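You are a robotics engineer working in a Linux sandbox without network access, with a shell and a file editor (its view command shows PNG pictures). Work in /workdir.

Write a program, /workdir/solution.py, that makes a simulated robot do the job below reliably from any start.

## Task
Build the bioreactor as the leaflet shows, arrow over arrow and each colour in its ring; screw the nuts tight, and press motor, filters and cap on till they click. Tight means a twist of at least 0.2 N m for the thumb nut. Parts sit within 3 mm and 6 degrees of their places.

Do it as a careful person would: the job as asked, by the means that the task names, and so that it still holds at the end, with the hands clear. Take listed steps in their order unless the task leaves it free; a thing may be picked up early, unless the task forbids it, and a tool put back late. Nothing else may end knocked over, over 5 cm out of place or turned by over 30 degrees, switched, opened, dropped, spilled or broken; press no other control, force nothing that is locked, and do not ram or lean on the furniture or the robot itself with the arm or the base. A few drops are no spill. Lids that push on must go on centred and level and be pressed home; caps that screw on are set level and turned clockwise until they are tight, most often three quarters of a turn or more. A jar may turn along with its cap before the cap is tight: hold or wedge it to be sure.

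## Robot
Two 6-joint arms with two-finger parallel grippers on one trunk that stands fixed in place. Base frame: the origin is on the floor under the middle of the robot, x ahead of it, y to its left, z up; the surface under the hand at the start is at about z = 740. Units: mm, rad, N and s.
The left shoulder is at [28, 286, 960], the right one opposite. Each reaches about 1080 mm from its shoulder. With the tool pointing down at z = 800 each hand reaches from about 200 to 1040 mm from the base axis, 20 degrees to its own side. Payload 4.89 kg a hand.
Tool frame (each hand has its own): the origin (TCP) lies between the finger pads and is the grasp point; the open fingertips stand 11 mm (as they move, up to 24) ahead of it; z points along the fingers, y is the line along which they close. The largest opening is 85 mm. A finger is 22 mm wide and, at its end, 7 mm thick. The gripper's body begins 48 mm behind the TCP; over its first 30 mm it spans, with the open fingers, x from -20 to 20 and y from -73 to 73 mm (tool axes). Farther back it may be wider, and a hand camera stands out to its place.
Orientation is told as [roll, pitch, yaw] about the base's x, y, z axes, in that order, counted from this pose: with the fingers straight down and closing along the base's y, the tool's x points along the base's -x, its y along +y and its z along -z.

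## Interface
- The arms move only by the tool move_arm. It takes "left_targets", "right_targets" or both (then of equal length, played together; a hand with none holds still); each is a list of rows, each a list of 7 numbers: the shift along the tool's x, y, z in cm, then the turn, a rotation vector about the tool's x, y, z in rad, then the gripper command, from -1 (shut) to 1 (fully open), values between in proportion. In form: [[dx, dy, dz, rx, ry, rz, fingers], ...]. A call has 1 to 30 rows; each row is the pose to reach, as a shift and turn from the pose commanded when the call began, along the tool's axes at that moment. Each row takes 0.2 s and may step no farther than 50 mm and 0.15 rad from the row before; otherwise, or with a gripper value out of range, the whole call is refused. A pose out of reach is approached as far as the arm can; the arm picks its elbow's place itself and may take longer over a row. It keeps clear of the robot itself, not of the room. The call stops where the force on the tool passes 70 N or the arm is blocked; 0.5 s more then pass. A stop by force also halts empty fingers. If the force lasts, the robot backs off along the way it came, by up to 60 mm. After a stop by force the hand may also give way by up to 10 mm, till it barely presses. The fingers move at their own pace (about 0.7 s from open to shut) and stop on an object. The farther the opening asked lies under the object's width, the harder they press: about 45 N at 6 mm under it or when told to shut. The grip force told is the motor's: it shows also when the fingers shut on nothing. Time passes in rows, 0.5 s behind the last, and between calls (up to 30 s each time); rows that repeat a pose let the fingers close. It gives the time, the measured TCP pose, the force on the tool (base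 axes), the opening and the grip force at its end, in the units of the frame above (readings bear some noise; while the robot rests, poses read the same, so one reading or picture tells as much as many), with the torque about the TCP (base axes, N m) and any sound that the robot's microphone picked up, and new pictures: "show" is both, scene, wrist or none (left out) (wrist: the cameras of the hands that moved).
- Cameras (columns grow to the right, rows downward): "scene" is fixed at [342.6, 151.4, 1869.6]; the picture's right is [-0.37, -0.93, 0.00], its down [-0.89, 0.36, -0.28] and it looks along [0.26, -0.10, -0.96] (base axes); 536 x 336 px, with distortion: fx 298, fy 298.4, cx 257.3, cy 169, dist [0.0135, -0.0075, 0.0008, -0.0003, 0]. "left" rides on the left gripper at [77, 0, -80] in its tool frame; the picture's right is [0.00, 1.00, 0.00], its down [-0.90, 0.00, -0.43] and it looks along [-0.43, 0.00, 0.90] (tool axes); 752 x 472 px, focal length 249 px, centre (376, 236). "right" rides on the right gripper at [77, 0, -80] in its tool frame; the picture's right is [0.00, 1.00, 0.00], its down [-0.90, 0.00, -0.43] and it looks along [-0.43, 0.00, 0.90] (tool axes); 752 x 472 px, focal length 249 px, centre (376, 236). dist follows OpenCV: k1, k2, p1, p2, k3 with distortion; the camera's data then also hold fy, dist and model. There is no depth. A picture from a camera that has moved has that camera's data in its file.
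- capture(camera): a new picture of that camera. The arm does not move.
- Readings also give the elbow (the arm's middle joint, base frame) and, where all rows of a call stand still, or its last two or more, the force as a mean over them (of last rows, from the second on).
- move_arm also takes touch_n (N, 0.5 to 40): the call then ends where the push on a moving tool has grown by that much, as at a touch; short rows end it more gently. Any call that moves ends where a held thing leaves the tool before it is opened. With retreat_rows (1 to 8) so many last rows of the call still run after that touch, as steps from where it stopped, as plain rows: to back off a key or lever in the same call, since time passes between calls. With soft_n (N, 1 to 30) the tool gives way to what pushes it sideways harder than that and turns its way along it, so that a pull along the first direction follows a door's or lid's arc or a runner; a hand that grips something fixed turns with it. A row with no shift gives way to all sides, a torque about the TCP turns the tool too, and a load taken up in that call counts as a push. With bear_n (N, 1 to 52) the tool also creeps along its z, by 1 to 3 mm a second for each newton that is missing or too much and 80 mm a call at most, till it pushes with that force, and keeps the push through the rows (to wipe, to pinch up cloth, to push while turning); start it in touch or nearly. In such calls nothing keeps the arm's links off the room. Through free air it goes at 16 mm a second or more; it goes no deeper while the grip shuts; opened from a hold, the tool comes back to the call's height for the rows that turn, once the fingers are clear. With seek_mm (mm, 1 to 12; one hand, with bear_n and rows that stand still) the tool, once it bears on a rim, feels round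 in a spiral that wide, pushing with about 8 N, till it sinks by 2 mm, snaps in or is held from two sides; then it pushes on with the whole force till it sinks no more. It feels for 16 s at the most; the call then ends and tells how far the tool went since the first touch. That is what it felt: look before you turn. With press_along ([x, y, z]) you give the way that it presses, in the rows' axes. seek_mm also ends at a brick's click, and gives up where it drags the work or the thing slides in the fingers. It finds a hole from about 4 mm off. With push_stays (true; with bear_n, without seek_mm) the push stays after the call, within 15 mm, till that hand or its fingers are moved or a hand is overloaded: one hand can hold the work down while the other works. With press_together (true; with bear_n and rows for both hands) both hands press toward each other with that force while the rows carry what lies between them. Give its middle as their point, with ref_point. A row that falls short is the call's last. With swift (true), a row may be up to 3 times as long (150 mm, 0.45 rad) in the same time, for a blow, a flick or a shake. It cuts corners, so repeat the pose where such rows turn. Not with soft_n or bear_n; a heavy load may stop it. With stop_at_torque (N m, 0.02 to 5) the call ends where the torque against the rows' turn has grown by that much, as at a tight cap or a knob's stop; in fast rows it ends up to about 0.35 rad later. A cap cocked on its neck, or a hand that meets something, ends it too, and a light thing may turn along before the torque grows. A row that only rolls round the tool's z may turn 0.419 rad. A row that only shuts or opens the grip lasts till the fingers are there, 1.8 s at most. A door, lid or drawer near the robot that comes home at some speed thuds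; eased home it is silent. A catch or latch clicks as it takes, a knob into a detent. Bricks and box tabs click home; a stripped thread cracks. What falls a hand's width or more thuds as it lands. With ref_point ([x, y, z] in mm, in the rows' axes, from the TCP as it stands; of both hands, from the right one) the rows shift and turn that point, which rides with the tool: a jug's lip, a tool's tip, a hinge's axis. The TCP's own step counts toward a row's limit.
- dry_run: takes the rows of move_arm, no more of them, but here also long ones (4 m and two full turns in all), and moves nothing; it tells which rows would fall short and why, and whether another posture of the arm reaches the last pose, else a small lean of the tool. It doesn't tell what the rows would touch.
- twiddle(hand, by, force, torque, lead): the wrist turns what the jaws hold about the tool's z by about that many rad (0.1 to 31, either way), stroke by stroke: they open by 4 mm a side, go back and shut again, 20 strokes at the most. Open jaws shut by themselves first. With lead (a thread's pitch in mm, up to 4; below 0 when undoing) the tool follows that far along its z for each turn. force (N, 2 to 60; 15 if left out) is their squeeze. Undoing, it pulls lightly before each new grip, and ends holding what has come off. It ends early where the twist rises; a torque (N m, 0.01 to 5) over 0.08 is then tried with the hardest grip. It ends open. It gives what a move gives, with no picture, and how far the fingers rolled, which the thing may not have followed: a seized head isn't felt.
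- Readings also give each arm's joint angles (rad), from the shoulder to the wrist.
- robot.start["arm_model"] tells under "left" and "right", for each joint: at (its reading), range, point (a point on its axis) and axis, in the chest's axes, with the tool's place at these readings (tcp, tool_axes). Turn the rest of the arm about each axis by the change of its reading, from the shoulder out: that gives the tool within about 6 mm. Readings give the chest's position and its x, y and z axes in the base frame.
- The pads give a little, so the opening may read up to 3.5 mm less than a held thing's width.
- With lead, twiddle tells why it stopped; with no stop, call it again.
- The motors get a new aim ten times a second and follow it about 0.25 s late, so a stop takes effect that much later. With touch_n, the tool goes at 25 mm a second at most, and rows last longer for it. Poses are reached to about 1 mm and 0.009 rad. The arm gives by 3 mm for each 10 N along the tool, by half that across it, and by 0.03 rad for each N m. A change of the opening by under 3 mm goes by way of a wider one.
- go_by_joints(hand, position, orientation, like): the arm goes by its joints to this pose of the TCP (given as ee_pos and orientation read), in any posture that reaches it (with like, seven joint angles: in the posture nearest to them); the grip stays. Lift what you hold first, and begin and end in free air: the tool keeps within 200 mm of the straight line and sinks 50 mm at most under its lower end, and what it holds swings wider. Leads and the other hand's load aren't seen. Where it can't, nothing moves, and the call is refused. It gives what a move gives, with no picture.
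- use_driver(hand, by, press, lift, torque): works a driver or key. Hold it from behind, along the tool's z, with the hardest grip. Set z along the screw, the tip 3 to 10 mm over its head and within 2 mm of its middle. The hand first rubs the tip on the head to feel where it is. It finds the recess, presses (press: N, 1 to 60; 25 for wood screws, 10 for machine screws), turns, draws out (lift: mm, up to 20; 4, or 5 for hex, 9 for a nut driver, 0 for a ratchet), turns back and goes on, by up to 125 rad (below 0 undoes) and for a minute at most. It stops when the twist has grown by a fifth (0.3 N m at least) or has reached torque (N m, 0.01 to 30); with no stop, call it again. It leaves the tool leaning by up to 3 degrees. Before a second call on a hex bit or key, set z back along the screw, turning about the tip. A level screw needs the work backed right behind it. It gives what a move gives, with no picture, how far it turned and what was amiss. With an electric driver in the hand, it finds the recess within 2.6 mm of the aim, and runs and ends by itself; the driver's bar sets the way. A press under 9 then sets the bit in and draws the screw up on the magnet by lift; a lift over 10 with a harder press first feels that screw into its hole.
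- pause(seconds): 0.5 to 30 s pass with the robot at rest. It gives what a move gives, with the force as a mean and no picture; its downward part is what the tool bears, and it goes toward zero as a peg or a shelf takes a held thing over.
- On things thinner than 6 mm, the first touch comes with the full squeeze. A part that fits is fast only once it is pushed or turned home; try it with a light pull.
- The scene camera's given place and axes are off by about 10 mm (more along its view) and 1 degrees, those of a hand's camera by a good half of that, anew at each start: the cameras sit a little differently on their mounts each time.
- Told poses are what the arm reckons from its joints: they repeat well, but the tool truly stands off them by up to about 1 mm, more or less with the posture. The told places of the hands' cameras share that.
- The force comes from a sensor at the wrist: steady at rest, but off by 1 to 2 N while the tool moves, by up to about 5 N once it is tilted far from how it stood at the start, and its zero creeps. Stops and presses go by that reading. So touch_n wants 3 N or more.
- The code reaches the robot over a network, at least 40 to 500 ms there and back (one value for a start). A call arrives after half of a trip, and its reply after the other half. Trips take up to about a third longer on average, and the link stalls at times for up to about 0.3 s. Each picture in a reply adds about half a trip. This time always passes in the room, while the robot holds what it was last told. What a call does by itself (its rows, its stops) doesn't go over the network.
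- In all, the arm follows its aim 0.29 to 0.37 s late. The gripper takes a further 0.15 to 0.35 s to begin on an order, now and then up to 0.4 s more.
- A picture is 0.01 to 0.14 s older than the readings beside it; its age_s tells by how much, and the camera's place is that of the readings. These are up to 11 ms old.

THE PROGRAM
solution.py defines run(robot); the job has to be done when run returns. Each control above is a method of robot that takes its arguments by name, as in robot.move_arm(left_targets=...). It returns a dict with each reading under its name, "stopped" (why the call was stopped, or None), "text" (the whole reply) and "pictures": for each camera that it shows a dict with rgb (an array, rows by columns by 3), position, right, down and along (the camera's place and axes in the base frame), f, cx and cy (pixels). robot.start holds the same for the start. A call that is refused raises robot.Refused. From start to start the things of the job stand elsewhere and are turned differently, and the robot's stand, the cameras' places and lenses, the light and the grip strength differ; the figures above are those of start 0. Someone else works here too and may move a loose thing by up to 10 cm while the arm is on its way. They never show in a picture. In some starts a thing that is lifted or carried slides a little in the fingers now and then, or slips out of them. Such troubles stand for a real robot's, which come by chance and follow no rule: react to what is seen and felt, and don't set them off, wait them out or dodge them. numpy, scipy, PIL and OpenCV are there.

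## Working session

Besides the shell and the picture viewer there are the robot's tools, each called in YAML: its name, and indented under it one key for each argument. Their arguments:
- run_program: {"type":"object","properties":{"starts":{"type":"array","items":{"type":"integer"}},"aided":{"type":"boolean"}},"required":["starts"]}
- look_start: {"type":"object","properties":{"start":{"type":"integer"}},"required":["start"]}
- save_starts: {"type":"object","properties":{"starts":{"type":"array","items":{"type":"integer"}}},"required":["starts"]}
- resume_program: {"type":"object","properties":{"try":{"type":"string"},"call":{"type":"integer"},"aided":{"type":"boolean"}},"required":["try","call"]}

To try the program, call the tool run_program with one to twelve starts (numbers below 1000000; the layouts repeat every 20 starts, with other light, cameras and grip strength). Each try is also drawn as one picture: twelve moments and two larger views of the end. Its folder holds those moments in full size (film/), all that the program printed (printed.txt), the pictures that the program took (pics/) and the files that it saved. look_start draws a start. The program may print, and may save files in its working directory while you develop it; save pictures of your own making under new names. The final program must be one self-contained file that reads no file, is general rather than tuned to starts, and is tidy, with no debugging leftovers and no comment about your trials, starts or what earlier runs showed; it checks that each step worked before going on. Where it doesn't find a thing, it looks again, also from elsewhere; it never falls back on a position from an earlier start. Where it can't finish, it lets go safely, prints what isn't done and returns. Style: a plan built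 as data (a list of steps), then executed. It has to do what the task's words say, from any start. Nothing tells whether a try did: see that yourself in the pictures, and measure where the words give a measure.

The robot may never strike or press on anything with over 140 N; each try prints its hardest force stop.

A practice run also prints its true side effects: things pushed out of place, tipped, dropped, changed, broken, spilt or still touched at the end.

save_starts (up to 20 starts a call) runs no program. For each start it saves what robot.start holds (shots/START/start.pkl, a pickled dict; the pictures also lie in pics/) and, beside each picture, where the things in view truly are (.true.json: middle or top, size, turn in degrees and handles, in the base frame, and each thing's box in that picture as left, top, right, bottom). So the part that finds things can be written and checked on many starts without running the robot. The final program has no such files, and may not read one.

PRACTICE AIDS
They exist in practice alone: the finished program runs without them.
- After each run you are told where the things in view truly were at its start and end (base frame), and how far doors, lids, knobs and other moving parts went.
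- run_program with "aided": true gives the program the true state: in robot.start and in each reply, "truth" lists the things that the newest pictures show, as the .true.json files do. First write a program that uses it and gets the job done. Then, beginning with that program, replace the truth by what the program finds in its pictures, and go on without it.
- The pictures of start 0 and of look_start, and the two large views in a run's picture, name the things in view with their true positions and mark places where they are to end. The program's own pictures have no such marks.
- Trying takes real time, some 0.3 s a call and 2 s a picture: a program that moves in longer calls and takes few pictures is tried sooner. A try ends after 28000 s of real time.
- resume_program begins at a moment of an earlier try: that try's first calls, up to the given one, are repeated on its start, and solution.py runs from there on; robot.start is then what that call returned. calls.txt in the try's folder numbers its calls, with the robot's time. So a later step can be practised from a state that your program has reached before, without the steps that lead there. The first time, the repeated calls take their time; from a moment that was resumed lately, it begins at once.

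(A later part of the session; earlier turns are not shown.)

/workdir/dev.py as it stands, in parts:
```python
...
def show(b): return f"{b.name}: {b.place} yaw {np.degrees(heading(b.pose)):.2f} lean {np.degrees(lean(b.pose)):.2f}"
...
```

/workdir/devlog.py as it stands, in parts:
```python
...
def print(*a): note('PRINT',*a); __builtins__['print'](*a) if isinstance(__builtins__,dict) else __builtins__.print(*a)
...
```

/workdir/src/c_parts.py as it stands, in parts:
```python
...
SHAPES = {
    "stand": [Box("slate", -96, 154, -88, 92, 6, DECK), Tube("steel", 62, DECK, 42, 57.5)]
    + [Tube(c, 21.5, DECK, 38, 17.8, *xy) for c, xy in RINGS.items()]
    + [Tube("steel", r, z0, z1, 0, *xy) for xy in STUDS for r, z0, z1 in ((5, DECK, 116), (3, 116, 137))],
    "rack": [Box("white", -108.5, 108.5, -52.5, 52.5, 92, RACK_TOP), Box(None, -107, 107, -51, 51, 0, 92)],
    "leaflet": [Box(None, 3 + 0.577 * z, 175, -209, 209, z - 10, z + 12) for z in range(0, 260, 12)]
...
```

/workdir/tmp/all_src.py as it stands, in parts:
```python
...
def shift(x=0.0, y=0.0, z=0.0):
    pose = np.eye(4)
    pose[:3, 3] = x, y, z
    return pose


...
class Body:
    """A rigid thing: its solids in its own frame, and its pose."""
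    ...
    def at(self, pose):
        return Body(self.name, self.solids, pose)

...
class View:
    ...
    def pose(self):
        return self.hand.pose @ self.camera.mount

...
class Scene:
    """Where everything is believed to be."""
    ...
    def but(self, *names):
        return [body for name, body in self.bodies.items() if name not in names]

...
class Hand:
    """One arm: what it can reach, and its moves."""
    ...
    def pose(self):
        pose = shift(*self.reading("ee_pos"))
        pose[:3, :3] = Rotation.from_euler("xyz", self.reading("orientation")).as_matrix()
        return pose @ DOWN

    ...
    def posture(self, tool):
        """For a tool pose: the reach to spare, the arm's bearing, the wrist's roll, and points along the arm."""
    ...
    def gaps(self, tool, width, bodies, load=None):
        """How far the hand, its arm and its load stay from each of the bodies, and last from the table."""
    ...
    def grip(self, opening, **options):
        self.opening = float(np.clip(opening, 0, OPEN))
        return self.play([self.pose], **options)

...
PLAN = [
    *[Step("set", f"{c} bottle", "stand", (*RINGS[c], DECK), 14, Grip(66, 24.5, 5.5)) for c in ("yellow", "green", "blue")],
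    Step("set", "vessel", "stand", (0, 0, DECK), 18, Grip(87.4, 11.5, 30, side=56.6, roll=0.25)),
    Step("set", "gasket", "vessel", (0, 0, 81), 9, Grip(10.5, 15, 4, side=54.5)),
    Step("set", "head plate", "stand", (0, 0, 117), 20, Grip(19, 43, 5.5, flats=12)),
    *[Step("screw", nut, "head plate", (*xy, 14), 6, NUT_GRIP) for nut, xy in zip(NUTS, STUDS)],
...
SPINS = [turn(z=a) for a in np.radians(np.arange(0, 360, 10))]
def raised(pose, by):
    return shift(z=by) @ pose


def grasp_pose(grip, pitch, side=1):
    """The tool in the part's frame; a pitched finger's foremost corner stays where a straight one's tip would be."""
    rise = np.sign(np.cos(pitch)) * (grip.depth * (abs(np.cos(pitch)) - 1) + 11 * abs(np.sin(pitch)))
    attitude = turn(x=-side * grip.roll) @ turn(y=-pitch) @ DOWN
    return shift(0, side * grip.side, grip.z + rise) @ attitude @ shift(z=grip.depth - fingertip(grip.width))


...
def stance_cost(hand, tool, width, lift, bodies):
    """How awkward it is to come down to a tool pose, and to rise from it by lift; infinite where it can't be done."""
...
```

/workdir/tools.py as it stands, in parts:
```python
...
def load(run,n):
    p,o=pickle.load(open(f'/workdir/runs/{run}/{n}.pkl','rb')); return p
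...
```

```bash
cd /workdir && cat > tmp/p2.py <<'E'
import sys,time
exec(open('/workdir/dev.py').read())
class R: pass
r=R(); r.start=pickle.load(open('shots/0/start.pkl','rb'))
H=[Hand(r,'right'),Hand(r,'left')]
n=int(sys.argv[1])
S=Scene(); S.bodies={k:Body(k,SHAPES[k],p) for k,p in pickle.load(open(f'tmp/scene{n}.pkl','rb')).items()}
print(show(S['stand']))
for st in PLAN:
    if not st.base: continue
    goal=S[st.base].pose@shift(*st.seat)
    if any(w in st.part for w in sys.argv[2:]):
        print(st.part,'from',S[st.part].place,'to',goal[:3,3])
        B=S.but(st.part)
        for h in H:
          for pitch in (0,6,12,24):
            g=grasp_pose(st.grip,np.radians(pitch))
            for nm,P,w,lift in (('pick',S[st.part].pose,st.grip.span+12,25),('place',goal,st.grip.span+6,st.entry+25)):
                rows=[]
                for spin in SPINS:
                    T=P@spin@g; gaps=h.gaps(T,w,B)
                    rows.append((round(stance_cost(h,T,w,lift,B),1),round(min(h.posture(raised(T,z)).spare for z in (0,lift))),round(gaps.min(),1),(B+[None])[gaps.argmin()].name if gaps.argmin()<len(B) else 'table'))
                print('  ',h.name,pitch,nm,min(rows,key=lambda r:(r[0],-min(r[1],4*r[2]))),sum(np.isfinite(r[0]) for r in rows))
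    S.bodies[st.part]=S[st.part].at(goal@shift(z=-st.entry) if st.action=='screw' else goal)
E
python3 tmp/p2.py 3 'nut 1' cap; grep -n "step\|relay" runs/014_start10/calls.log | head -30; python3 - <<'E'
import json,glob
for n in range(20):
    for f in glob.glob(f'/workdir/shots/{n}/pics/*scene.true.json'):
        d=json.load(open(f))
        for t in (d if isinstance(d,list) else d.get('things',d)):
            if 'stand' in t['name']: print(n,t['centre'],t['yaw'])
E
```

```text
stand: [828.28  12.53 740.  ] yaw -83.61 lean 0.00
nut 1 from [ 820.13 -190.93  740.  ] to [899.84  20.54 871.  ]
   right 0 pick (np.float64(6.5), 129, np.float64(4.0), 'rack') 9
   right 0 place (inf, -49, np.float64(10.0), 'head plate') 0
   right 6 pick (np.float64(4.9), 136, np.float64(7.4), 'blue bottle') 7
   right 6 place (inf, -21, np.float64(11.0), 'head plate') 0
   right 12 pick (np.float64(12.4), 141, np.float64(2.0), 'blue bottle') 2
   right 12 place (np.float64(4.6), 8, np.float64(11.0), 'head plate') 4
   right 24 pick (inf, 93, np.float64(1.4), 'stand') 0
   right 24 place (np.float64(2.7), 58, np.float64(11.0), 'head plate') 12
   left 0 pick (inf, -53, np.float64(-11.5), 'rack') 0
   left 0 place (inf, -31, np.float64(10.0), 'head plate') 0
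   left 6 pick (inf, -26, np.float64(4.3), 'yellow bottle') 0
   left 6 place (inf, -3, np.float64(10.2), 'head plate') 0
   left 12 pick (inf, -3, np.float64(2.0), 'blue bottle') 0
   left 12 place (np.float64(3.1), 25, np.float64(11.0), 'head plate') 10
   left 24 pick (inf, 11, np.float64(1.4), 'stand') 0
   left 24 place (np.float64(2.5), 78, np.float64(11.0), 'head plate') 14
cap from [ 599.94 -218.16  740.  ] to [863.1   -2.69 889.  ]
   right 0 pick (np.float64(0.5), 274, np.float64(14.6), 'table') 34
   right 0 place (inf, -15, np.float64(-1.7), 'motor') 0
   right 6 pick (np.float64(0.5), 246, np.float64(14.6), 'table') 34
   right 6 place (inf, 4, np.float64(1.5), 'motor') 0
   right 12 pick (np.float64(0.7), 222, np.float64(14.6), 'table') 34
   right 12 place (inf, -5, np.float64(1.0), 'motor') 0
   right 24 pick (np.float64(1.4), 178, np.float64(14.5), 'table') 33
   right 24 place (inf, 3, np.float64(0.9), 'motor') 0
   left 0 pick (np.float64(0.6), 86, np.float64(14.6), 'table') 34
   left 0 place (inf, -17, np.float64(-1.7), 'motor') 0
   left 6 pick (np.float64(0.6), 114, np.float64(14.6), 'table') 33
   left 6 place (np.float64(19.6), 12, np.float64(1.5), 'motor') 1
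   left 12 pick (np.float64(0.7), 141, np.float64(14.6), 'table') 33
   left 12 place (inf, 40, np.float64(-1.5), 'motor') 0
   left 24 pick (np.float64(1.3), 188, np.float64(14.5), 'table') 27
   left 24 place (inf, 94, np.float64(-5.0), 'motor') 0
39:   >> step yellow bottle right 5.0 pitch 12
64:   >> step green bottle right 3.9 pitch 0
86:   >> step blue bottle right 9.1 pitch 24
108:   >> step vessel left 1.9 pitch 0
133:   >> step gasket right 10.9 pitch 0
159:   >> step head plate left 4.0 pitch 0
185:   >> step nut 1 right 4.6 pitch 0
235:   >> step nut 2 right 6.1 pitch 0
284:   >> step nut 3 left 6.8 pitch 0
426:   >> step stirrer right 6.9 pitch 12
451:   >> step temperature probe right 9.5 pitch 12
0 [707.0, -42.0, 809.0] 12.0
1 [780.0, 17.0, 809.0] -88.0
2 [733.0, -39.0, 809.0] -84.0
3 [834.0, -17.0, 809.0] -84.0
4 [787.0, 3.0, 809.0] -8.0
5 [715.0, -60.0, 809.0] -91.0
6 [643.0, -16.0, 809.0] -98.0
7 [723.0, 19.0, 809.0] -87.0
8 [762.0, 15.0, 809.0] -90.0
9 [660.0, 73.0, 809.0] 21.0
10 [814.0, 20.0, 809.0] 90.0
11 [675.0, 16.0, 809.0] -91.0
12 [612.0, -85.0, 809.0] -90.0
13 [762.0, -135.0, 809.0] -90.0
14 [712.0, 34.0, 809.0] 86.0
15 [598.0, 22.0, 809.0] -88.0
16 [823.0, -52.0, 809.0] -86.0
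17 [797.0, -57.0, 809.0] -100.0
18 [670.0, -5.0, 809.0] -91.0
19 [701.0, 43.0, 809.0] 93.0
```

```bash
cd /workdir && cat tmp/e2.py; ./lg 014_start10 "STATE 1" "STATE 2" -v | sed -n '1,5p'; grep -n STATE runs/014_start10/calls.log; ./lg 014_start10 "step nut 3" "step stirrer" -v | cut -c1-210 | sed -n '1,150p'
```

```text
import sys
exec(open('/workdir/dev.py').read())
R=replies(sys.argv[1]); a,b=int(sys.argv[2]),int(sys.argv[3]); prev={}
np.set_printoptions(precision=2,suppress=True)
for n,name,k,o in R:
    if k and a<=n<=b:
        h='left' if 'left_targets' in k else 'right'; row=np.array(k[h+'_targets'][-1]); P=prev[h]
        ref=np.array(k.get('ref_point',[0,0,0]))
        want=P@shift(*ref)@shift(*(10*row[:3]))@turn(*row[3:6])@shift(*-ref)
        T=hand_pose(o,h)
        print(n,h[0],'n',len(k[h+'_targets']),'ang %.2f'%np.linalg.norm(row[3:6]),'ref' if 'ref_point' in k else '   ','bear' if 'bear_n' in k else '    ','err',(T-want)[:3,3],1000*rotvec(T@inverse(want)).round(3),'axis',carry(T,[0,0,fingertip(27)-6]),'lean %.3f'%lean(T@DOWN),'F',o[h+'_force'],'T',o[h+'_torque'],'w',o[h+'_gripper_width'],'STOP' if o['stopped'] else '')
    for h in ('left','right'):
        if h+'_ee_pos' in o: prev[h]=hand_pose(o,h)
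 >> STATE 13 yellow bottle cpu 23 wall 90
 >> step yellow bottle right 5.0 pitch 12
#15 r P n=14 [-11.67,16.66,19.16,0,-0.21,0,-0.15] -> t=77.9 p=[584.1,-416.1,868.3] o=[-0.004,-0.204,-0.173] F=[0.0,-0.3,0.9] Tz=0.01 w=36.0 g=0.1
 >> refit yellow bottle 0.7 [-0.48 0.32 -0. ] -0.1745
#16 r P touch_n=5 n=9 [0.84,0.11,4.05,0,-0.01,0,-0.15] -> t=80.7 p=[585.0,-415.1,826.8] o=[-0.004,-0.204,-0.173] F=[-0.1,-0.4,0.9] Tz=0.01 w=36.0 g=0.0
38:   >> STATE 13 yellow bottle cpu 23 wall 90
63:   >> STATE 26 green bottle cpu 26 wall 154
85:   >> STATE 37 blue bottle cpu 28 wall 189
107:   >> STATE 48 vessel cpu 31 wall 229
132:   >> STATE 61 gasket cpu 35 wall 282
158:   >> STATE 73 head plate cpu 42 wall 346
184:   >> STATE 87 nut 1 cpu 45 wall 428
234:   >> STATE 125 nut 2 cpu 50 wall 635
283:   >> STATE 162 nut 3 cpu 55 wall 951
335:   >> STATE 201 nuts cpu 59 wall 1371
425:   >> STATE 276 stirrer cpu 73 wall 2051
450:   >> STATE 290 temperature probe cpu 75 wall 2095
504:   >> STATE 320 survey cpu 79 wall 2345
561:   >> STATE 359 temperature probe cpu 95 wall 2514
563:   >> STATE 359 survey cpu 95 wall 2514
621:   >> STATE 399 temperature probe cpu 109 wall 2700
623:   >> STATE 399 survey cpu 109 wall 2700
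681:   >> STATE 439 temperature probe cpu 122 wall 2870
683:   >> STATE 439 survey cpu 122 wall 2870
 >> step nut 3 left 6.8 pitch 0
#164 l P n=28 [-3.52,-79.56,24.48,0,0,0.87,-0.08] -> t=515.6 p=[609.5,-218.0,812.0] o=[0.0,0.0,-0.698] F=[-0.5,-1.2,0.1] Tz=0.03 w=39.2 g=0.1
 >> refit nut 3 0.92 [ 0.33 0.33 -0. ] -0.6981
#165 l P touch_n=5 n=9 [-0.05,0.08,4.3,0,0,0,-0.08] -> t=518.4 p=[610.3,-217.9,768.7] o=[0.0,0.0,-0.698] F=[-0.8,-1.3,0.4] Tz=0.03 w=39.2 g=0.0
 >> refit nut 3 0.89 [ 0.18 0.2 -0. ] -0.6981
#166 l n=1 [0,0,0,0,0,0,-1.0] -> t=520.1 p=[610.3,-217.9,768.9] o=[0.0,0.0,-0.698] F=[-0.5,-0.9,-0.1] Tz=0.04 w=26.8 g=26.3
#167 l n=3 [0,0,-2.5,0,0,0,-1.0] -> t=521.5 p=[610.5,-217.7,794.4] o=[0.0,0.0,-0.698] F=[-0.4,-1.2,-0.7] Tz=0.01 w=26.8 g=25.9
#168 l P n=20 [-1.79,36.37,-12.73,0,0,-1.4,-1.0] -> t=526.6 p=[858.1,49.3,921.8] o=[0.002,0.002,0.7] F=[-0.6,-0.9,0.1] Tz=0.03 w=26.8 g=26.0
 >> in hand 0.57 [-0. -0. 0.] [0. 0. 0.] 0.62 [-0.1 -0.1 0.4] [ 0.001 -0.004 0. ]
 >> refit head plate 0.66 [ 0.82 0.73 -0. ] -0.0012
#169 l P n=2 [-0.11,0.02,0.91,0,0,0,-1.0] -> t=528.2 p=[859.4,50.0,912.4] o=[0.002,0.002,0.7] F=[-0.8,-1.0,-0.2] Tz=0.03 w=26.8 g=26.1
 >> in hand 0.60 [-0. -0. 0.] [0. 0. 0.] 0.63 [-0.1 -0.1 0.5] [ 0.003 -0.002 -0. ]
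 >> refit head plate 0.67 [-0.01 -0.15 -0. ] 0.0002
#170 l touch_n=5 n=2 [0.05,0.04,0.24,0,0,0,-1.0] -> t=529.9 p=[858.3,50.5,910.3] o=[-0.007,-0.002,0.709] F=[-0.4,-1.1,-0.1] Tz=0.03 w=26.8 g=25.5
#171 l touch_n=5 n=2 [0,-0.07,0.27,-0.01,0,0.01,-1.0] -> t=531.2 p=[858.9,49.3,907.6] o=[0.001,0.002,0.7] F=[-0.5,-0.7,-0.2] Tz=0.01 w=26.8 g=26.0
#172 l touch_n=5 n=11 [-0.03,0.06,1.32,0,0,0,-1.0] -> t=533.1 p=[858.8,49.9,904.8] o=[0.005,-0.004,0.7] F=[-1.0,-1.8,0.6] Tz=0.03 w=26.8 g=26.1 STOP=6 touch
 >> lowered [ 0.05 -0.08 5.08] [ 0.006 0. -0.002]
#173 l bear_n=8 seek_mm=3 n=1 [0,0,0,0,0,0,-1.0] -> t=535.8 p=[857.9,49.5,899.6] o=[0.009,-0.003,0.7] F=[-1.1,-0.8,0.7] Tz=0.03 w=26.8 g=25.9 STOP=1 it sank and bears again, or is held from two sides ['the left
 >> sought [-0.85 -0.48 -0.12]
#174 l n=1 [0,0,0,0,0,0,-0.43] -> t=537.7 p=[857.9,49.5,899.5] o=[0.007,-0.003,0.7] F=[-0.5,-0.7,-0.4] Tz=0.03 w=26.8 g=6.4
#175 l stop_at_torque=0.11 bear_n=3 n=10 [0,0,0,0,0,3.9,-0.43] -> t=541.1 p=[857.6,49.5,898.3] o=[-0.011,-0.007,3.077] F=[-4.0,-0.2,2.9] Tz=0.05 w=26.8 g=7.2
#176 l n=1 [0,0,0,0,0,0,-0.18] -> t=543.0 p=[857.6,49.5,898.3] o=[-0.01,-0.007,3.074] F=[-0.4,-0.9,-0.3] Tz=0.03 w=35.5 g=0.0
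#177 l n=12 [0,0,0.02,0,0,-4.29,-0.18] -> t=546.4 p=[857.9,49.8,897.5] o=[0.005,-0.004,1.094] F=[-0.2,-0.9,-0.5] Tz=0.03 w=35.5 g=0.1
#178 l n=1 [0,0,0,0,0,0,-0.43] -> t=548.0 p=[857.8,49.8,897.3] o=[0.006,-0.003,1.091] F=[-0.7,-1.0,-0.4] Tz=0.03 w=26.8 g=4.5
#179 l stop_at_torque=0.11 bear_n=3 n=11 [0,0,0,0,0,4.09,-0.43] -> t=551.5 p=[857.8,49.5,896.1] o=[-0.01,-0.003,-3.002] F=[-1.0,-1.8,2.5] Tz=0.03 w=26.8 g=5.0
#180 l n=1 [0,0,0,0,0,0,-0.18] -> t=552.9 p=[857.9,49.5,895.0] o=[-0.01,-0.003,-3.002] F=[-0.5,-0.7,-0.3] Tz=0.04 w=35.5 g=0.1
#181 l n=15 [-0.01,0,-0.31,0,0,-5.6,-0.18] -> t=557.0 p=[857.9,49.5,898.2] o=[-0.005,-0.007,2.601] F=[-0.8,-1.2,-0.6] Tz=0.02 w=35.5 g=0.1
#182 l n=1 [0,0,0,0,0,0,-0.43] -> t=558.4 p=[857.9,49.4,898.2] o=[-0.003,-0.009,2.599] F=[-1.1,-1.8,0.1] Tz=0.02 w=26.8 g=5.1
#183 l stop_at_torque=0.12 n=15 [0,0,0,0,0,5.8,-0.43] -> t=562.8 p=[857.8,49.4,897.3] o=[-0.007,0.0,3.084] F=[-1.2,-1.0,0.0] Tz=0.05 w=26.8 g=4.7
#184 l n=1 [0,0,0,0,0,0,-0.18] -> t=564.1 p=[857.9,49.5,898.0] o=[-0.007,-0.002,3.082] F=[-0.8,-1.2,-0.1] Tz=0.01 w=35.5 g=0.0
#185 l n=16 [-0.01,0.01,-0.01,0,0,-5.8,-0.18] -> t=568.3 p=[857.8,49.5,898.2] o=[-0.002,-0.005,2.602] F=[-0.7,-0.9,-0.6] Tz=0.01 w=35.5 g=0.0
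#186 l n=1 [0,0,0,0,0,0,-0.43] -> t=569.9 p=[857.9,49.5,898.1] o=[-0.004,-0.005,2.601] F=[-0.4,-0.5,-0.3] Tz=0.02 w=26.8 g=5.6
#187 l stop_at_torque=0.12 n=15 [0,0,0,0,0,5.8,-0.43] -> t=574.7 p=[857.9,49.6,897.5] o=[-0.005,-0.002,3.084] F=[-1.1,-0.9,-0.2] Tz=0.01 w=26.8 g=5.5
#188 l n=1 [0,0,0,0,0,0,-0.18] -> t=577.0 p=[857.9,49.6,898.4] o=[-0.005,-0.002,3.084] F=[-0.6,-0.7,-0.2] Tz=0.02 w=35.5 g=0.1
#189 l n=16 [0,0,0.03,0,0,-5.8,-0.18] -> t=581.3 p=[858.0,49.8,897.7] o=[0.0,-0.009,2.602] F=[-1.3,-1.0,-0.7] Tz=0.01 w=35.5 g=0.0
#190 l n=1 [0,0,0,0,0,0,-0.43] -> t=582.9 p=[857.8,49.5,898.0] o=[-0.007,-0.01,2.599] F=[-0.8,-1.9,0.0] Tz=0.01 w=26.8 g=5.6
#191 l stop_at_torque=0.13 n=15 [0,0,0,0,0,5.8,-0.43] -> t=587.3 p=[857.7,49.4,897.2] o=[-0.007,-0.005,3.083] F=[-0.9,-0.9,-0.1] Tz=0.05 w=26.8 g=4.7
#192 l n=1 [0,0,0,0,0,0,-0.18] -> t=588.7 p=[857.7,49.4,897.2] o=[-0.007,-0.005,3.081] F=[-0.6,-1.1,-0.1] Tz=0.02 w=35.5 g=0.0
#193 l n=16 [0,0,-0.09,0,0,-5.8,-0.18] -> t=592.9 p=[857.6,49.3,898.5] o=[-0.007,-0.007,2.599] F=[-0.9,-0.8,-0.4] Tz=0.02 w=35.5 g=0.0
#194 l n=1 [0,0,0,0,0,0,-0.43] -> t=594.4 p=[857.6,49.4,898.5] o=[-0.007,-0.007,2.599] F=[-0.6,-0.3,-0.1] Tz=0.02 w=26.8 g=5.1
#195 l stop_at_torque=0.12 n=15 [0,0,0,0,0,5.8,-0.43] -> t=598.4 p=[857.9,49.3,898.1] o=[-0.012,-0.003,3.079] F=[-0.8,-0.9,0.0] Tz=0.05 w=26.5 g=4.8
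#196 l n=1 [0,0,0,0,0,0,-0.18] -> t=599.7 p=[857.9,49.3,898.2] o=[-0.012,-0.003,3.079] F=[-0.7,-0.7,-0.5] Tz=0.03 w=35.2 g=0.1
#197 l n=4 [0,0,0.01,0,0,-1.0,-0.18] -> t=601.4 p=[857.9,49.2,898.4] o=[-0.005,0.003,-2.194] F=[-0.6,-0.7,-0.8] Tz=0.02 w=35.2 g=0.0
#198 l n=1 [0,0,0,0,0,0,-0.43] -> t=602.9 p=[857.7,49.3,898.5] o=[-0.005,0.004,-2.197] F=[-1.5,-0.6,-0.6] Tz=0.01 w=26.5 g=4.3
#199 l stop_at_torque=0.13 n=3 [0,0,0,0,0,0.8,-0.43] -> t=604.4 p=[857.7,49.3,898.4] o=[-0.012,-0.005,-3.0] F=[-0.5,-1.5,-0.5] Tz=0.0 w=26.0 g=4.1
 >> run down 31.999717333428624
#200 l n=1 [0,0,0,0,0,0,-0.25] -> t=605.6 p=[857.7,49.3,898.4] o=[-0.012,-0.005,-3.0] F=[-0.6,-1.2,-0.8] Tz=0.03 w=32.0 g=0.0
#201 l P n=6 [-0.03,-0.07,-5.5,0,0,0,-0.25] -> t=607.7 p=[857.7,49.0,953.6] o=[-0.011,0.0,-3.0] F=[-0.8,-1.2,-0.7] Tz=0.0 w=32.0 g=0.3
 >> refit head plate 0.69 [-0.38 -0.01 -0. ] -0.0009
 >> refit nut 3 0.77 [-0.95 -0.31 -0. ] -0.0
 >> STATE 201 nuts cpu 59 wall 1371
#202 l P n=22 [-0.26,-0.23,2.89,-0.28,-0.08,-2.64,-0.18] -> t=614.1 p=[854.8,52.1,924.9] o=[-0.002,-0.208,-0.346] F=[-0.9,-0.9,0.1] Tz=0.06 w=34.8 g=0.0
 >> refit head plate 0.67 [ 0.19 -0.23 -0. ] -0.0019
#203 l touch_n=5 n=6 [0.45,-0.1,2.48,0,0,0,-0.18] -> t=616.3 p=[855.4,50.3,899.3] o=[-0.002,-0.208,-0.348] F=[-1.0,-0.9,0.4] Tz=0.08 w=34.8 g=0.0
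#204 l ref_point=[-0. 0. 18.5] n=14 [-0.01,0,-0.04,-0.37,0,-1.76,-0.18] -> t=620.0 p=[857.6,45.6,899.5] o=[-0.005,-0.206,1.449] F=[-0.7,-1.1,-0.3] Tz=0.02 w=34.8 g=0.0
#205 l n=1 [0,0,0,0,0,0,-1.0] -> t=621.6 p=[857.1,46.0,900.1] o=[-0.002,-0.208,1.456] F=[-3.1,-0.6,0.5] Tz=0.02 w=26.8 g=25.6
#206 l stop_at_torque=0.28 bear_n=3 ref_point=[ 0.81 -1.49 19.15] n=29 [0,0,0,0.72,0.01,3.4,-1.0] -> t=628.3 p=[859.5,52.7,899.5] o=[-0.012,-0.204,-2.024] F=[-8.4,4.6,0.5] Tz=0.03 w=26.8 g=26.1
#207 l n=1 [0,0,0,0,0,0,-0.18] -> t=630.1 p=[859.5,52.8,899.5] o=[-0.012,-0.204,-2.024] F=[-1.1,-0.8,-0.7] Tz=0.05 w=34.8 g=0.2
#208 l ref_point=[ 0.11 1.44 18.65] n=26 [-0.01,0,-0.02,-0.71,-0.04,-3.43,-0.18] -> t=636.3 p=[861.5,43.4,899.4] o=[-0.021,-0.197,1.477] F=[-3.4,0.7,-0.5] Tz=-0.01 w=35.5 g=1.2
#209 l n=1 [0,0,0,0,0,0,-1.0] -> t=638.0 p=[857.2,43.7,899.9] o=[-0.004,-0.199,1.478] F=[-18.0,3.3,2.6] Tz=0.1 w=26.0 g=25.5
#210 l stop_at_torque=0.2 bear_n=3 ref_point=[-1.6 -1.21 19.4 ] n=29 [0,0,0,0.69,0.01,3.41,-1.0] -> t=644.7 p=[860.4,52.9,899.5] o=[-0.008,-0.201,-2.006] F=[-21.4,3.9,2.0] Tz=0.01 w=26.5 g=26.2
#211 l n=1 [0,0,0,0,0,0,-0.18] -> t=647.0 p=[860.3,53.0,899.5] o=[-0.009,-0.201,-2.004] F=[-0.4,-1.2,-0.2] Tz=0.02 w=35.2 g=0.1
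#212 l ref_point=[-0.48 0.66 18.77] n=26 [-0.01,0.01,-0.02,-0.7,-0.03,-3.43,-0.18] -> t=653.1 p=[863.4,45.8,899.4] o=[-0.026,-0.208,1.498] F=[-9.4,3.9,1.3] Tz=-0.02 w=37.2 g=4.9
#213 l n=1 [0,0,0,0,0,0,-1.0] -> t=654.8 p=[859.5,45.2,899.7] o=[-0.011,-0.203,1.501] F=[-22.2,4.5,3.2] Tz=0.12 w=26.0 g=26.2
#214 l stop_at_torque=0.18 bear_n=3 ref_point=[ 0.09 0.99 18.86] n=29 [0,0,0,0.7,0.04,3.41,-1.0] -> t=661.6 p=[862.7,52.7,899.2] o=[-0.003,-0.197,-1.981] F=[-11.4,5.7,1.6] Tz=0.12 w=26.5 g=25.9
#215 l n=1 [0,0,0,0,0,0,-0.18] -> t=663.5 p=[862.6,52.7,899.2] o=[-0.003,-0.197,-1.981] F=[-0.5,-0.9,-0.1] Tz=0.02 w=35.2 g=0.0
#216 l ref_point=[-1.25 -1.77 18.61] n=26 [-0.01,0.01,-0.05,-0.67,-0.01,-3.33,-0.18] -> t=669.6 p=[859.5,42.7,900.0] o=[-0.014,-0.19,1.416] F=[-0.7,-1.0,-0.9] Tz=0.01 w=35.2 g=0.0
#217 l n=1 [0,0,0,0,0,0,-1.0] -> t=671.1 p=[859.9,42.7,900.1] o=[-0.016,-0.19,1.416] F=[1.4,-1.6,0.0] Tz=0.0 w=26.8 g=25.6
#218 l stop_at_torque=0.3 bear_n=3 ref_point=[-2.37 2.19 19.67] n=29 [0,0,0,0.66,0.05,3.42,-1.0] -> t=674.5 p=[853.9,45.6,899.3] o=[-0.01,-0.196,0.56] F=[0.3,-1.2,0.5] Tz=-0.12 w=26.0 g=26.5 STOP=8 the torque g
 >> tightened nut 3 11.708784264008079 True
#219 l n=1 [0,0,0,0,0,0,-0.25] -> t=676.0 p=[853.9,45.5,899.3] o=[-0.01,-0.195,0.574] F=[-0.3,-1.3,0.2] Tz=0.06 w=32.5 g=0.0
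#220 l P n=6 [-1.07,-0.05,-5.4,0,0,0,-0.25] -> t=678.0 p=[854.1,45.5,954.2] o=[-0.01,-0.195,0.574] F=[-0.8,-1.1,0.2] Tz=0.03 w=32.5 g=0.1
#222 r P n=22 [-32.4,55.44,13.5,-0.05,-0.2,-0.52,-0.18] -> t=690.2 p=[855.5,-69.6,925.4] o=[0.0,-0.206,0.346] F=[-0.8,0.3,0.3] Tz=0.0 w=34.8 g=0.1
 >> refit head plate 0.65 [ 1.39 1.59 -0. ] -0.0138
#223 r touch_n=5 n=6 [0.47,0.09,2.52,0,0,0.01,-0.18] -> t=692.5 p=[855.7,-68.8,899.1] o=[0.0,-0.215,0.338] F=[-0.9,0.3,0.5] Tz=-0.02 w=34.8 g=0.0
#224 r ref_point=[ 0. -0. 18.5] n=16 [-0.01,0,-0.07,-0.43,0,-1.95,-0.18] -> t=696.6 p=[861.8,-70.7,900.5] o=[-0.003,-0.214,2.339] F=[-0.1,1.0,-0.9] Tz=0.01 w=34.8 g=0.0
#225 r n=1 [0,0,0,0,0,0,-1.0] -> t=698.2 p=[861.4,-71.0,900.3] o=[-0.002,-0.214,2.337] F=[-3.0,-1.3,0.0] Tz=0.0 w=26.5 g=26.0
#226 r stop_at_torque=0.3 bear_n=3 ref_point=[ 0.28 -0.97 19.66] n=29 [0,0,0,0.74,0.01,3.4,-1.0] -> t=704.9 p=[857.8,-65.2,899.4] o=[-0.014,-0.215,-1.136] F=[-4.7,-9.1,3.5] Tz=0.05 w=26.0 g=25.8
#227 r n=1 [0,0,0,0,0,0,-0.18] -> t=707.2 p=[857.8,-65.1,899.4] o=[-0.012,-0.215,-1.136] F=[-0.4,0.0,0.5] Tz=0.01 w=35.2 g=0.1
#228 r ref_point=[ 1.13 0.69 18.55] n=26 [-0.02,0,-0.03,-0.75,-0.04,-3.42,-0.18] -> t=713.3 p=[862.6,-66.9,899.1] o=[-0.021,-0.211,2.365] F=[-0.5,0.6,-0.7] Tz=-0.01 w=35.2 g=0.0
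#229 r n=1 [0,0,0,0,0,0,-1.0] -> t=714.9 p=[860.1,-69.6,899.3] o=[-0.011,-0.213,2.362] F=[-9.5,-7.2,1.7] Tz=0.02 w=26.8 g=26.5
#230 r stop_at_torque=0.28 bear_n=3 ref_point=[ 1.94 -0.82 18.29] n=29 [0,0,0,0.74,0.04,3.4,-1.0] -> t=721.8 p=[861.6,-69.0,898.8] o=[-0.019,-0.218,-0.4] F=[-2.2,-2.6,2.7] Tz=-0.2 w=26.0 g=25.8 STOP=25 the torq
 >> tightened nut 2 6.457263513581125 True
#231 r n=1 [0,0,0,0,0,0,-0.25] -> t=723.5 p=[861.6,-69.0,898.7] o=[-0.019,-0.216,-0.394] F=[-0.4,0.1,0.8] Tz=0.01 w=32.5 g=0.1
#232 r P n=6 [-1.18,-0.1,-5.37,0,0,0,-0.25] -> t=725.5 p=[861.5,-69.3,953.5] o=[-0.019,-0.216,-0.394] F=[-0.1,0.0,0.4] Tz=0.0 w=32.5 g=0.1
#233 r P n=12 [13.34,1.37,0.17,-0.1,0.2,-0.73,-0.18] -> t=729.7 p=[747.1,-6.2,922.6] o=[0.004,-0.002,0.335] F=[-0.3,0.5,-0.1] Tz=0.0 w=35.2 g=0.0
 >> refit head plate 0.67 [-0.58 -0.02 -0. ] 0.0032
#234 r touch_n=5 n=5 [0.11,-0.07,2.46,0,0,0,-0.18] -> t=731.8 p=[745.9,-6.7,898.1] o=[0.004,-0.002,0.335] F=[-0.2,0.1,0.3] Tz=0.0 w=35.2 g=0.0
#235 r n=1 [0,0,0,0,0,0,-1.0] -> t=733.3 p=[746.7,-7.2,899.0] o=[-0.003,0.002,0.335] F=[1.0,-1.7,1.4] Tz=0.01 w=26.0 g=25.4
#236 r stop_at_torque=0.29 bear_n=3 n=25 [0,0,0,0,0,2.9,-1.0] -> t=739.3 p=[746.9,-7.2,898.5] o=[0.002,0.0,-2.564] F=[3.5,-0.6,2.5] Tz=0.02 w=26.0 g=26.0
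#237 r n=1 [0,0,0,0,0,0,-0.18] -> t=741.1 p=[746.9,-7.2,898.5] o=[0.002,0.0,-2.566] F=[-0.4,0.5,0.0] Tz=0.0 w=35.2 g=0.0
#238 r n=16 [0,0,0.05,0,0,-5.8,-0.18] -> t=745.3 p=[746.4,-7.1,897.2] o=[0.0,0.002,-3.039] F=[-0.4,0.6,-0.1] Tz=-0.01 w=35.2 g=0.1
#239 r n=1 [0,0,0,0,0,0,-1.0] -> t=746.9 p=[746.4,-7.4,897.1] o=[0.002,0.002,-3.041] F=[-0.3,-2.0,0.5] Tz=-0.04 w=26.0 g=25.4
#240 r stop_at_torque=0.33 bear_n=3 n=29 [0,0,0,0,0,3.48,-1.0] -> t=754.9 p=[746.9,-7.4,896.3] o=[0.0,-0.003,-0.238] F=[3.1,0.2,3.2] Tz=0.22 w=26.0 g=25.7
#241 r n=1 [0,0,0,0,0,0,-0.18] -> t=756.8 p=[746.9,-7.4,896.3] o=[0.0,-0.002,-0.241] F=[0.2,0.4,-0.1] Tz=0.0 w=35.5 g=0.0
#242 r n=10 [0,0,-0.17,0,0,-3.5,-0.18] -> t=759.8 p=[746.1,-7.5,897.3] o=[0.004,0.004,-3.018] F=[-0.2,0.5,0.1] Tz=-0.01 w=35.5 g=0.0
#243 r n=1 [0,0,0,0,0,0,-1.0] -> t=761.4 p=[746.1,-7.5,897.3] o=[0.003,0.005,-3.021] F=[-0.1,-1.0,0.2] Tz=0.0 w=26.8 g=26.0
#244 r stop_at_torque=0.3 bear_n=3 n=29 [0,0,0,0,0,3.48,-1.0] -> t=764.4 p=[746.4,-7.4,896.6] o=[0.002,0.003,2.51] F=[-0.6,0.1,0.9] Tz=-0.2 w=26.0 g=25.9 STOP=7 the torque grew by the amount asked
 >> tightened nut 1 7.130335181335096 True
#245 r n=1 [0,0,0,0,0,0,-0.25] -> t=766.2 p=[746.4,-7.4,896.6] o=[0.002,0.004,2.52] F=[0.2,0.5,-0.2] Tz=-0.01 w=32.5 g=0.1
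#246 r P n=6 [0.02,0.01,-5.5,0,0,0,-0.25] -> t=768.3 p=[746.6,-7.1,951.5] o=[0.002,0.004,2.52] F=[-0.1,0.7,-0.3] Tz=0.0 w=32.5 g=0.1
#248 l P n=22 [-31.92,-57.33,13.66,0.05,-0.2,0.53,-0.18] -> t=781.6 p=[855.5,52.0,924.5] o=[0.0,-0.208,-0.361] F=[-0.8,-1.1,0.0] Tz=0.08 w=35.5 g=0.1
 >> refit head plate 0.66 [ 1.79 -0.27 -0. ] -0.0119
#249 l touch_n=5 n=6 [0.16,0.06,2.5,0,0,0.01,-0.18] -> t=783.9 p=[859.1,51.1,899.9] o=[0.0,-0.208,-0.37] F=[-0.9,-1.3,0.0] Tz=0.08 w=35.5 g=0.1
#250 l ref_point=[-0. -0. 18.5] n=14 [0,0,0.02,-0.35,0,-1.66,-0.18] -> t=787.7 p=[861.9,46.1,899.3] o=[-0.004,-0.204,1.332] F=[-0.9,-1.2,-0.8] Tz=0.01 w=35.5 g=0.1
#251 l n=1 [0,0,0,0,0,0,-1.0] -> t=789.2 p=[860.6,46.4,899.7] o=[0.0,-0.204,1.33] F=[-4.7,0.2,-0.2] Tz=0.03 w=26.5 g=25.6
#252 l stop_at_torque=0.27 bear_n=3 ref_point=[-0.01 -1.21 18.28] n=29 [0,0,0,0.71,0,3.41,-1.0] -> t=790.5 p=[860.1,46.4,899.3] o=[0.003,-0.206,1.215] F=[2.1,-1.3,-0.5] Tz=-0.15 w=26.0 g=25.9 STOP=3 the torque 
 >> tightened nut 3 0.11576823592084717 True
#253 l n=1 [0,0,0,0,0,0,-0.25] -> t=792.0 p=[860.1,46.4,899.4] o=[0.002,-0.206,1.225] F=[-0.5,-1.2,-0.9] Tz=0.03 w=32.5 g=0.1
#254 l P n=6 [-1.13,0.01,-5.38,0,0,0,-0.25] -> t=794.0 p=[860.9,46.1,954.1] o=[0.002,-0.206,1.225] F=[-0.4,-1.1,-1.2] Tz=0.01 w=32.5 g=0.0
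#256 r P n=22 [-32.3,55.67,13.67,-0.05,-0.2,-0.51,-0.18] -> t=806.1 p=[855.9,-69.0,924.6] o=[0.003,-0.209,0.325] F=[-0.6,0.7,0.4] Tz=-0.03 w=35.2 g=0.1
 >> refit head plate 0.63 [-0.58 -0.49 -0. ] 0.0043
#257 r touch_n=5 n=5 [0.52,-0.06,2.43,0,0,-0.01,-0.18] -> t=808.2 p=[856.0,-69.0,899.7] o=[-0.004,-0.204,0.335] F=[-0.3,0.1,0.5] Tz=-0.02 w=35.2 g=0.1
#258 r ref_point=[ 0. 0. 18.5] n=16 [0,0,0,-0.43,-0.01,-2.06,-0.18] -> t=812.4 p=[862.2,-70.2,899.0] o=[-0.012,-0.203,2.44] F=[-0.3,0.2,-0.6] Tz=-0.01 w=35.2 g=0.0
#259 r n=1 [0,0,0,0,0,0,-1.0] -> t=814.1 p=[861.9,-71.0,899.8] o=[-0.009,-0.203,2.437] F=[-1.9,-1.2,-0.4] Tz=0.0 w=26.8 g=25.8
#260 r stop_at_torque=0.3 bear_n=3 ref_point=[-0.08 -0.73 18.62] n=29 [0,0,0,0.7,0.03,3.41,-1.0] -> t=820.3 p=[857.3,-70.4,898.5] o=[-0.012,-0.201,1.03] F=[1.4,-0.5,-0.1] Tz=-0.18 w=26.5 g=25.8 STOP=13 the torq
 >> tightened nut 2 1.4372797185425803 True
#261 r n=1 [0,0,0,0,0,0,-0.24] -> t=821.8 p=[857.4,-70.4,898.5] o=[-0.012,-0.201,1.04] F=[-0.5,0.0,-0.2] Tz=-0.02 w=32.5 g=0.0
#262 r P n=6 [-1.1,-0.06,-5.39,0,0,0,-0.24] -> t=823.8 p=[857.1,-70.4,953.6] o=[-0.012,-0.201,1.04] F=[-0.5,0.3,-0.3] Tz=-0.03 w=32.5 g=0.1
#263 r P n=12 [0.72,12.68,2.83,0.06,0.2,0.7,-0.18] -> t=828.1 p=[747.8,-7.0,922.7] o=[0.0,-0.002,0.328] F=[-0.6,0.3,0.5] Tz=0.01 w=35.2 g=0.0
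 >> refit head plate 0.68 [-0.03 0.36 -0. ] 0.0038
#264 r touch_n=5 n=5 [0.05,-0.01,2.47,0,0,-0.01,-0.18] -> t=830.2 p=[747.3,-7.8,898.1] o=[0.0,-0.001,0.337] F=[-0.3,0.3,0.1] Tz=0.0 w=35.2 g=0.1
#265 r n=1 [0,0,0,0,0,0,-1.0] -> t=831.8 p=[747.0,-7.3,898.1] o=[0.0,-0.001,0.338] F=[-0.9,2.8,0.0] Tz=0.02 w=26.5 g=26.3
#266 r stop_at_torque=0.28 bear_n=3 n=25 [0,0,0,0,0,2.9,-1.0] -> t=833.1 p=[747.1,-7.3,898.0] o=[0.002,-0.002,0.236] F=[0.1,1.3,0.4] Tz=-0.07 w=26.5 g=25.3 STOP=3 the torque grew by the amount asked
 >> tightened nut 1 0.10141940190267158 True
#267 r n=1 [0,0,0,0,0,0,-0.24] -> t=834.5 p=[747.1,-7.3,898.0] o=[0.002,-0.002,0.237] F=[-0.2,-0.2,0.2] Tz=-0.01 w=32.5 g=0.0
#268 r P n=6 [-0.01,0.01,-5.5,0,0,0,-0.24] -> t=836.6 p=[747.4,-7.3,953.2] o=[0.002,-0.002,0.237] F=[-0.4,0.5,-0.2] Tz=-0.01 w=32.5 g=0.1
#270 l P n=23 [-32.5,-57.23,13.85,0.05,-0.2,0.53,-0.18] -> t=849.1 p=[858.2,51.8,924.7] o=[-0.003,-0.209,-0.361] F=[-0.7,-1.0,0.0] Tz=0.08 w=34.8 g=0.0
 >> refit head plate 0.65 [ 0.45 0.37 -0. ] -0.0078
#271 l touch_n=5 n=5 [0.45,0.01,2.46,0,0,0.01,-0.18] -> t=851.1 p=[859.2,51.2,899.9] o=[0.007,-0.21,-0.372] F=[-1.2,-0.7,-0.1] Tz=0.07 w=34.8 g=0.1
#272 l ref_point=[ 0. 0. 18.5] n=14 [0,0,0.02,-0.35,0.01,-1.66,-0.18] -> t=854.9 p=[861.8,47.1,899.2] o=[0.005,-0.204,1.33] F=[-0.7,-1.4,-0.8] Tz=0.03 w=34.8 g=0.0
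#273 l n=1 [0,0,0,0,0,0,-1.0] -> t=856.4 p=[860.7,47.0,899.4] o=[0.009,-0.206,1.326] F=[-2.9,-0.6,0.1] Tz=0.03 w=26.5 g=25.6
#274 l stop_at_torque=0.27 bear_n=3 ref_point=[ 0.32 -1.53 17.89] n=29 [0,0,0,0.71,-0.03,3.41,-1.0] -> t=857.7 p=[860.7,46.7,898.8] o=[0.013,-0.206,1.222] F=[1.6,-0.9,-0.8] Tz=-0.17 w=26.0 g=25.7 STOP=3 the tor
 >> tightened nut 3 0.10452148999297894 True
#275 l n=1 [0,0,0,0,0,0,-0.25] -> t=859.4 p=[860.7,46.7,898.8] o=[0.012,-0.206,1.234] F=[-0.5,-1.0,-0.7] Tz=0.01 w=32.5 g=0.1
#276 l P n=6 [-1.17,0.56,-5.37,0,0,0,-0.25] -> t=861.4 p=[855.9,48.2,953.6] o=[0.012,-0.206,1.234] F=[-0.7,-0.9,-0.9] Tz=0.01 w=32.5 g=0.1
 >> STATE 276 stirrer cpu 73 wall 2051
```

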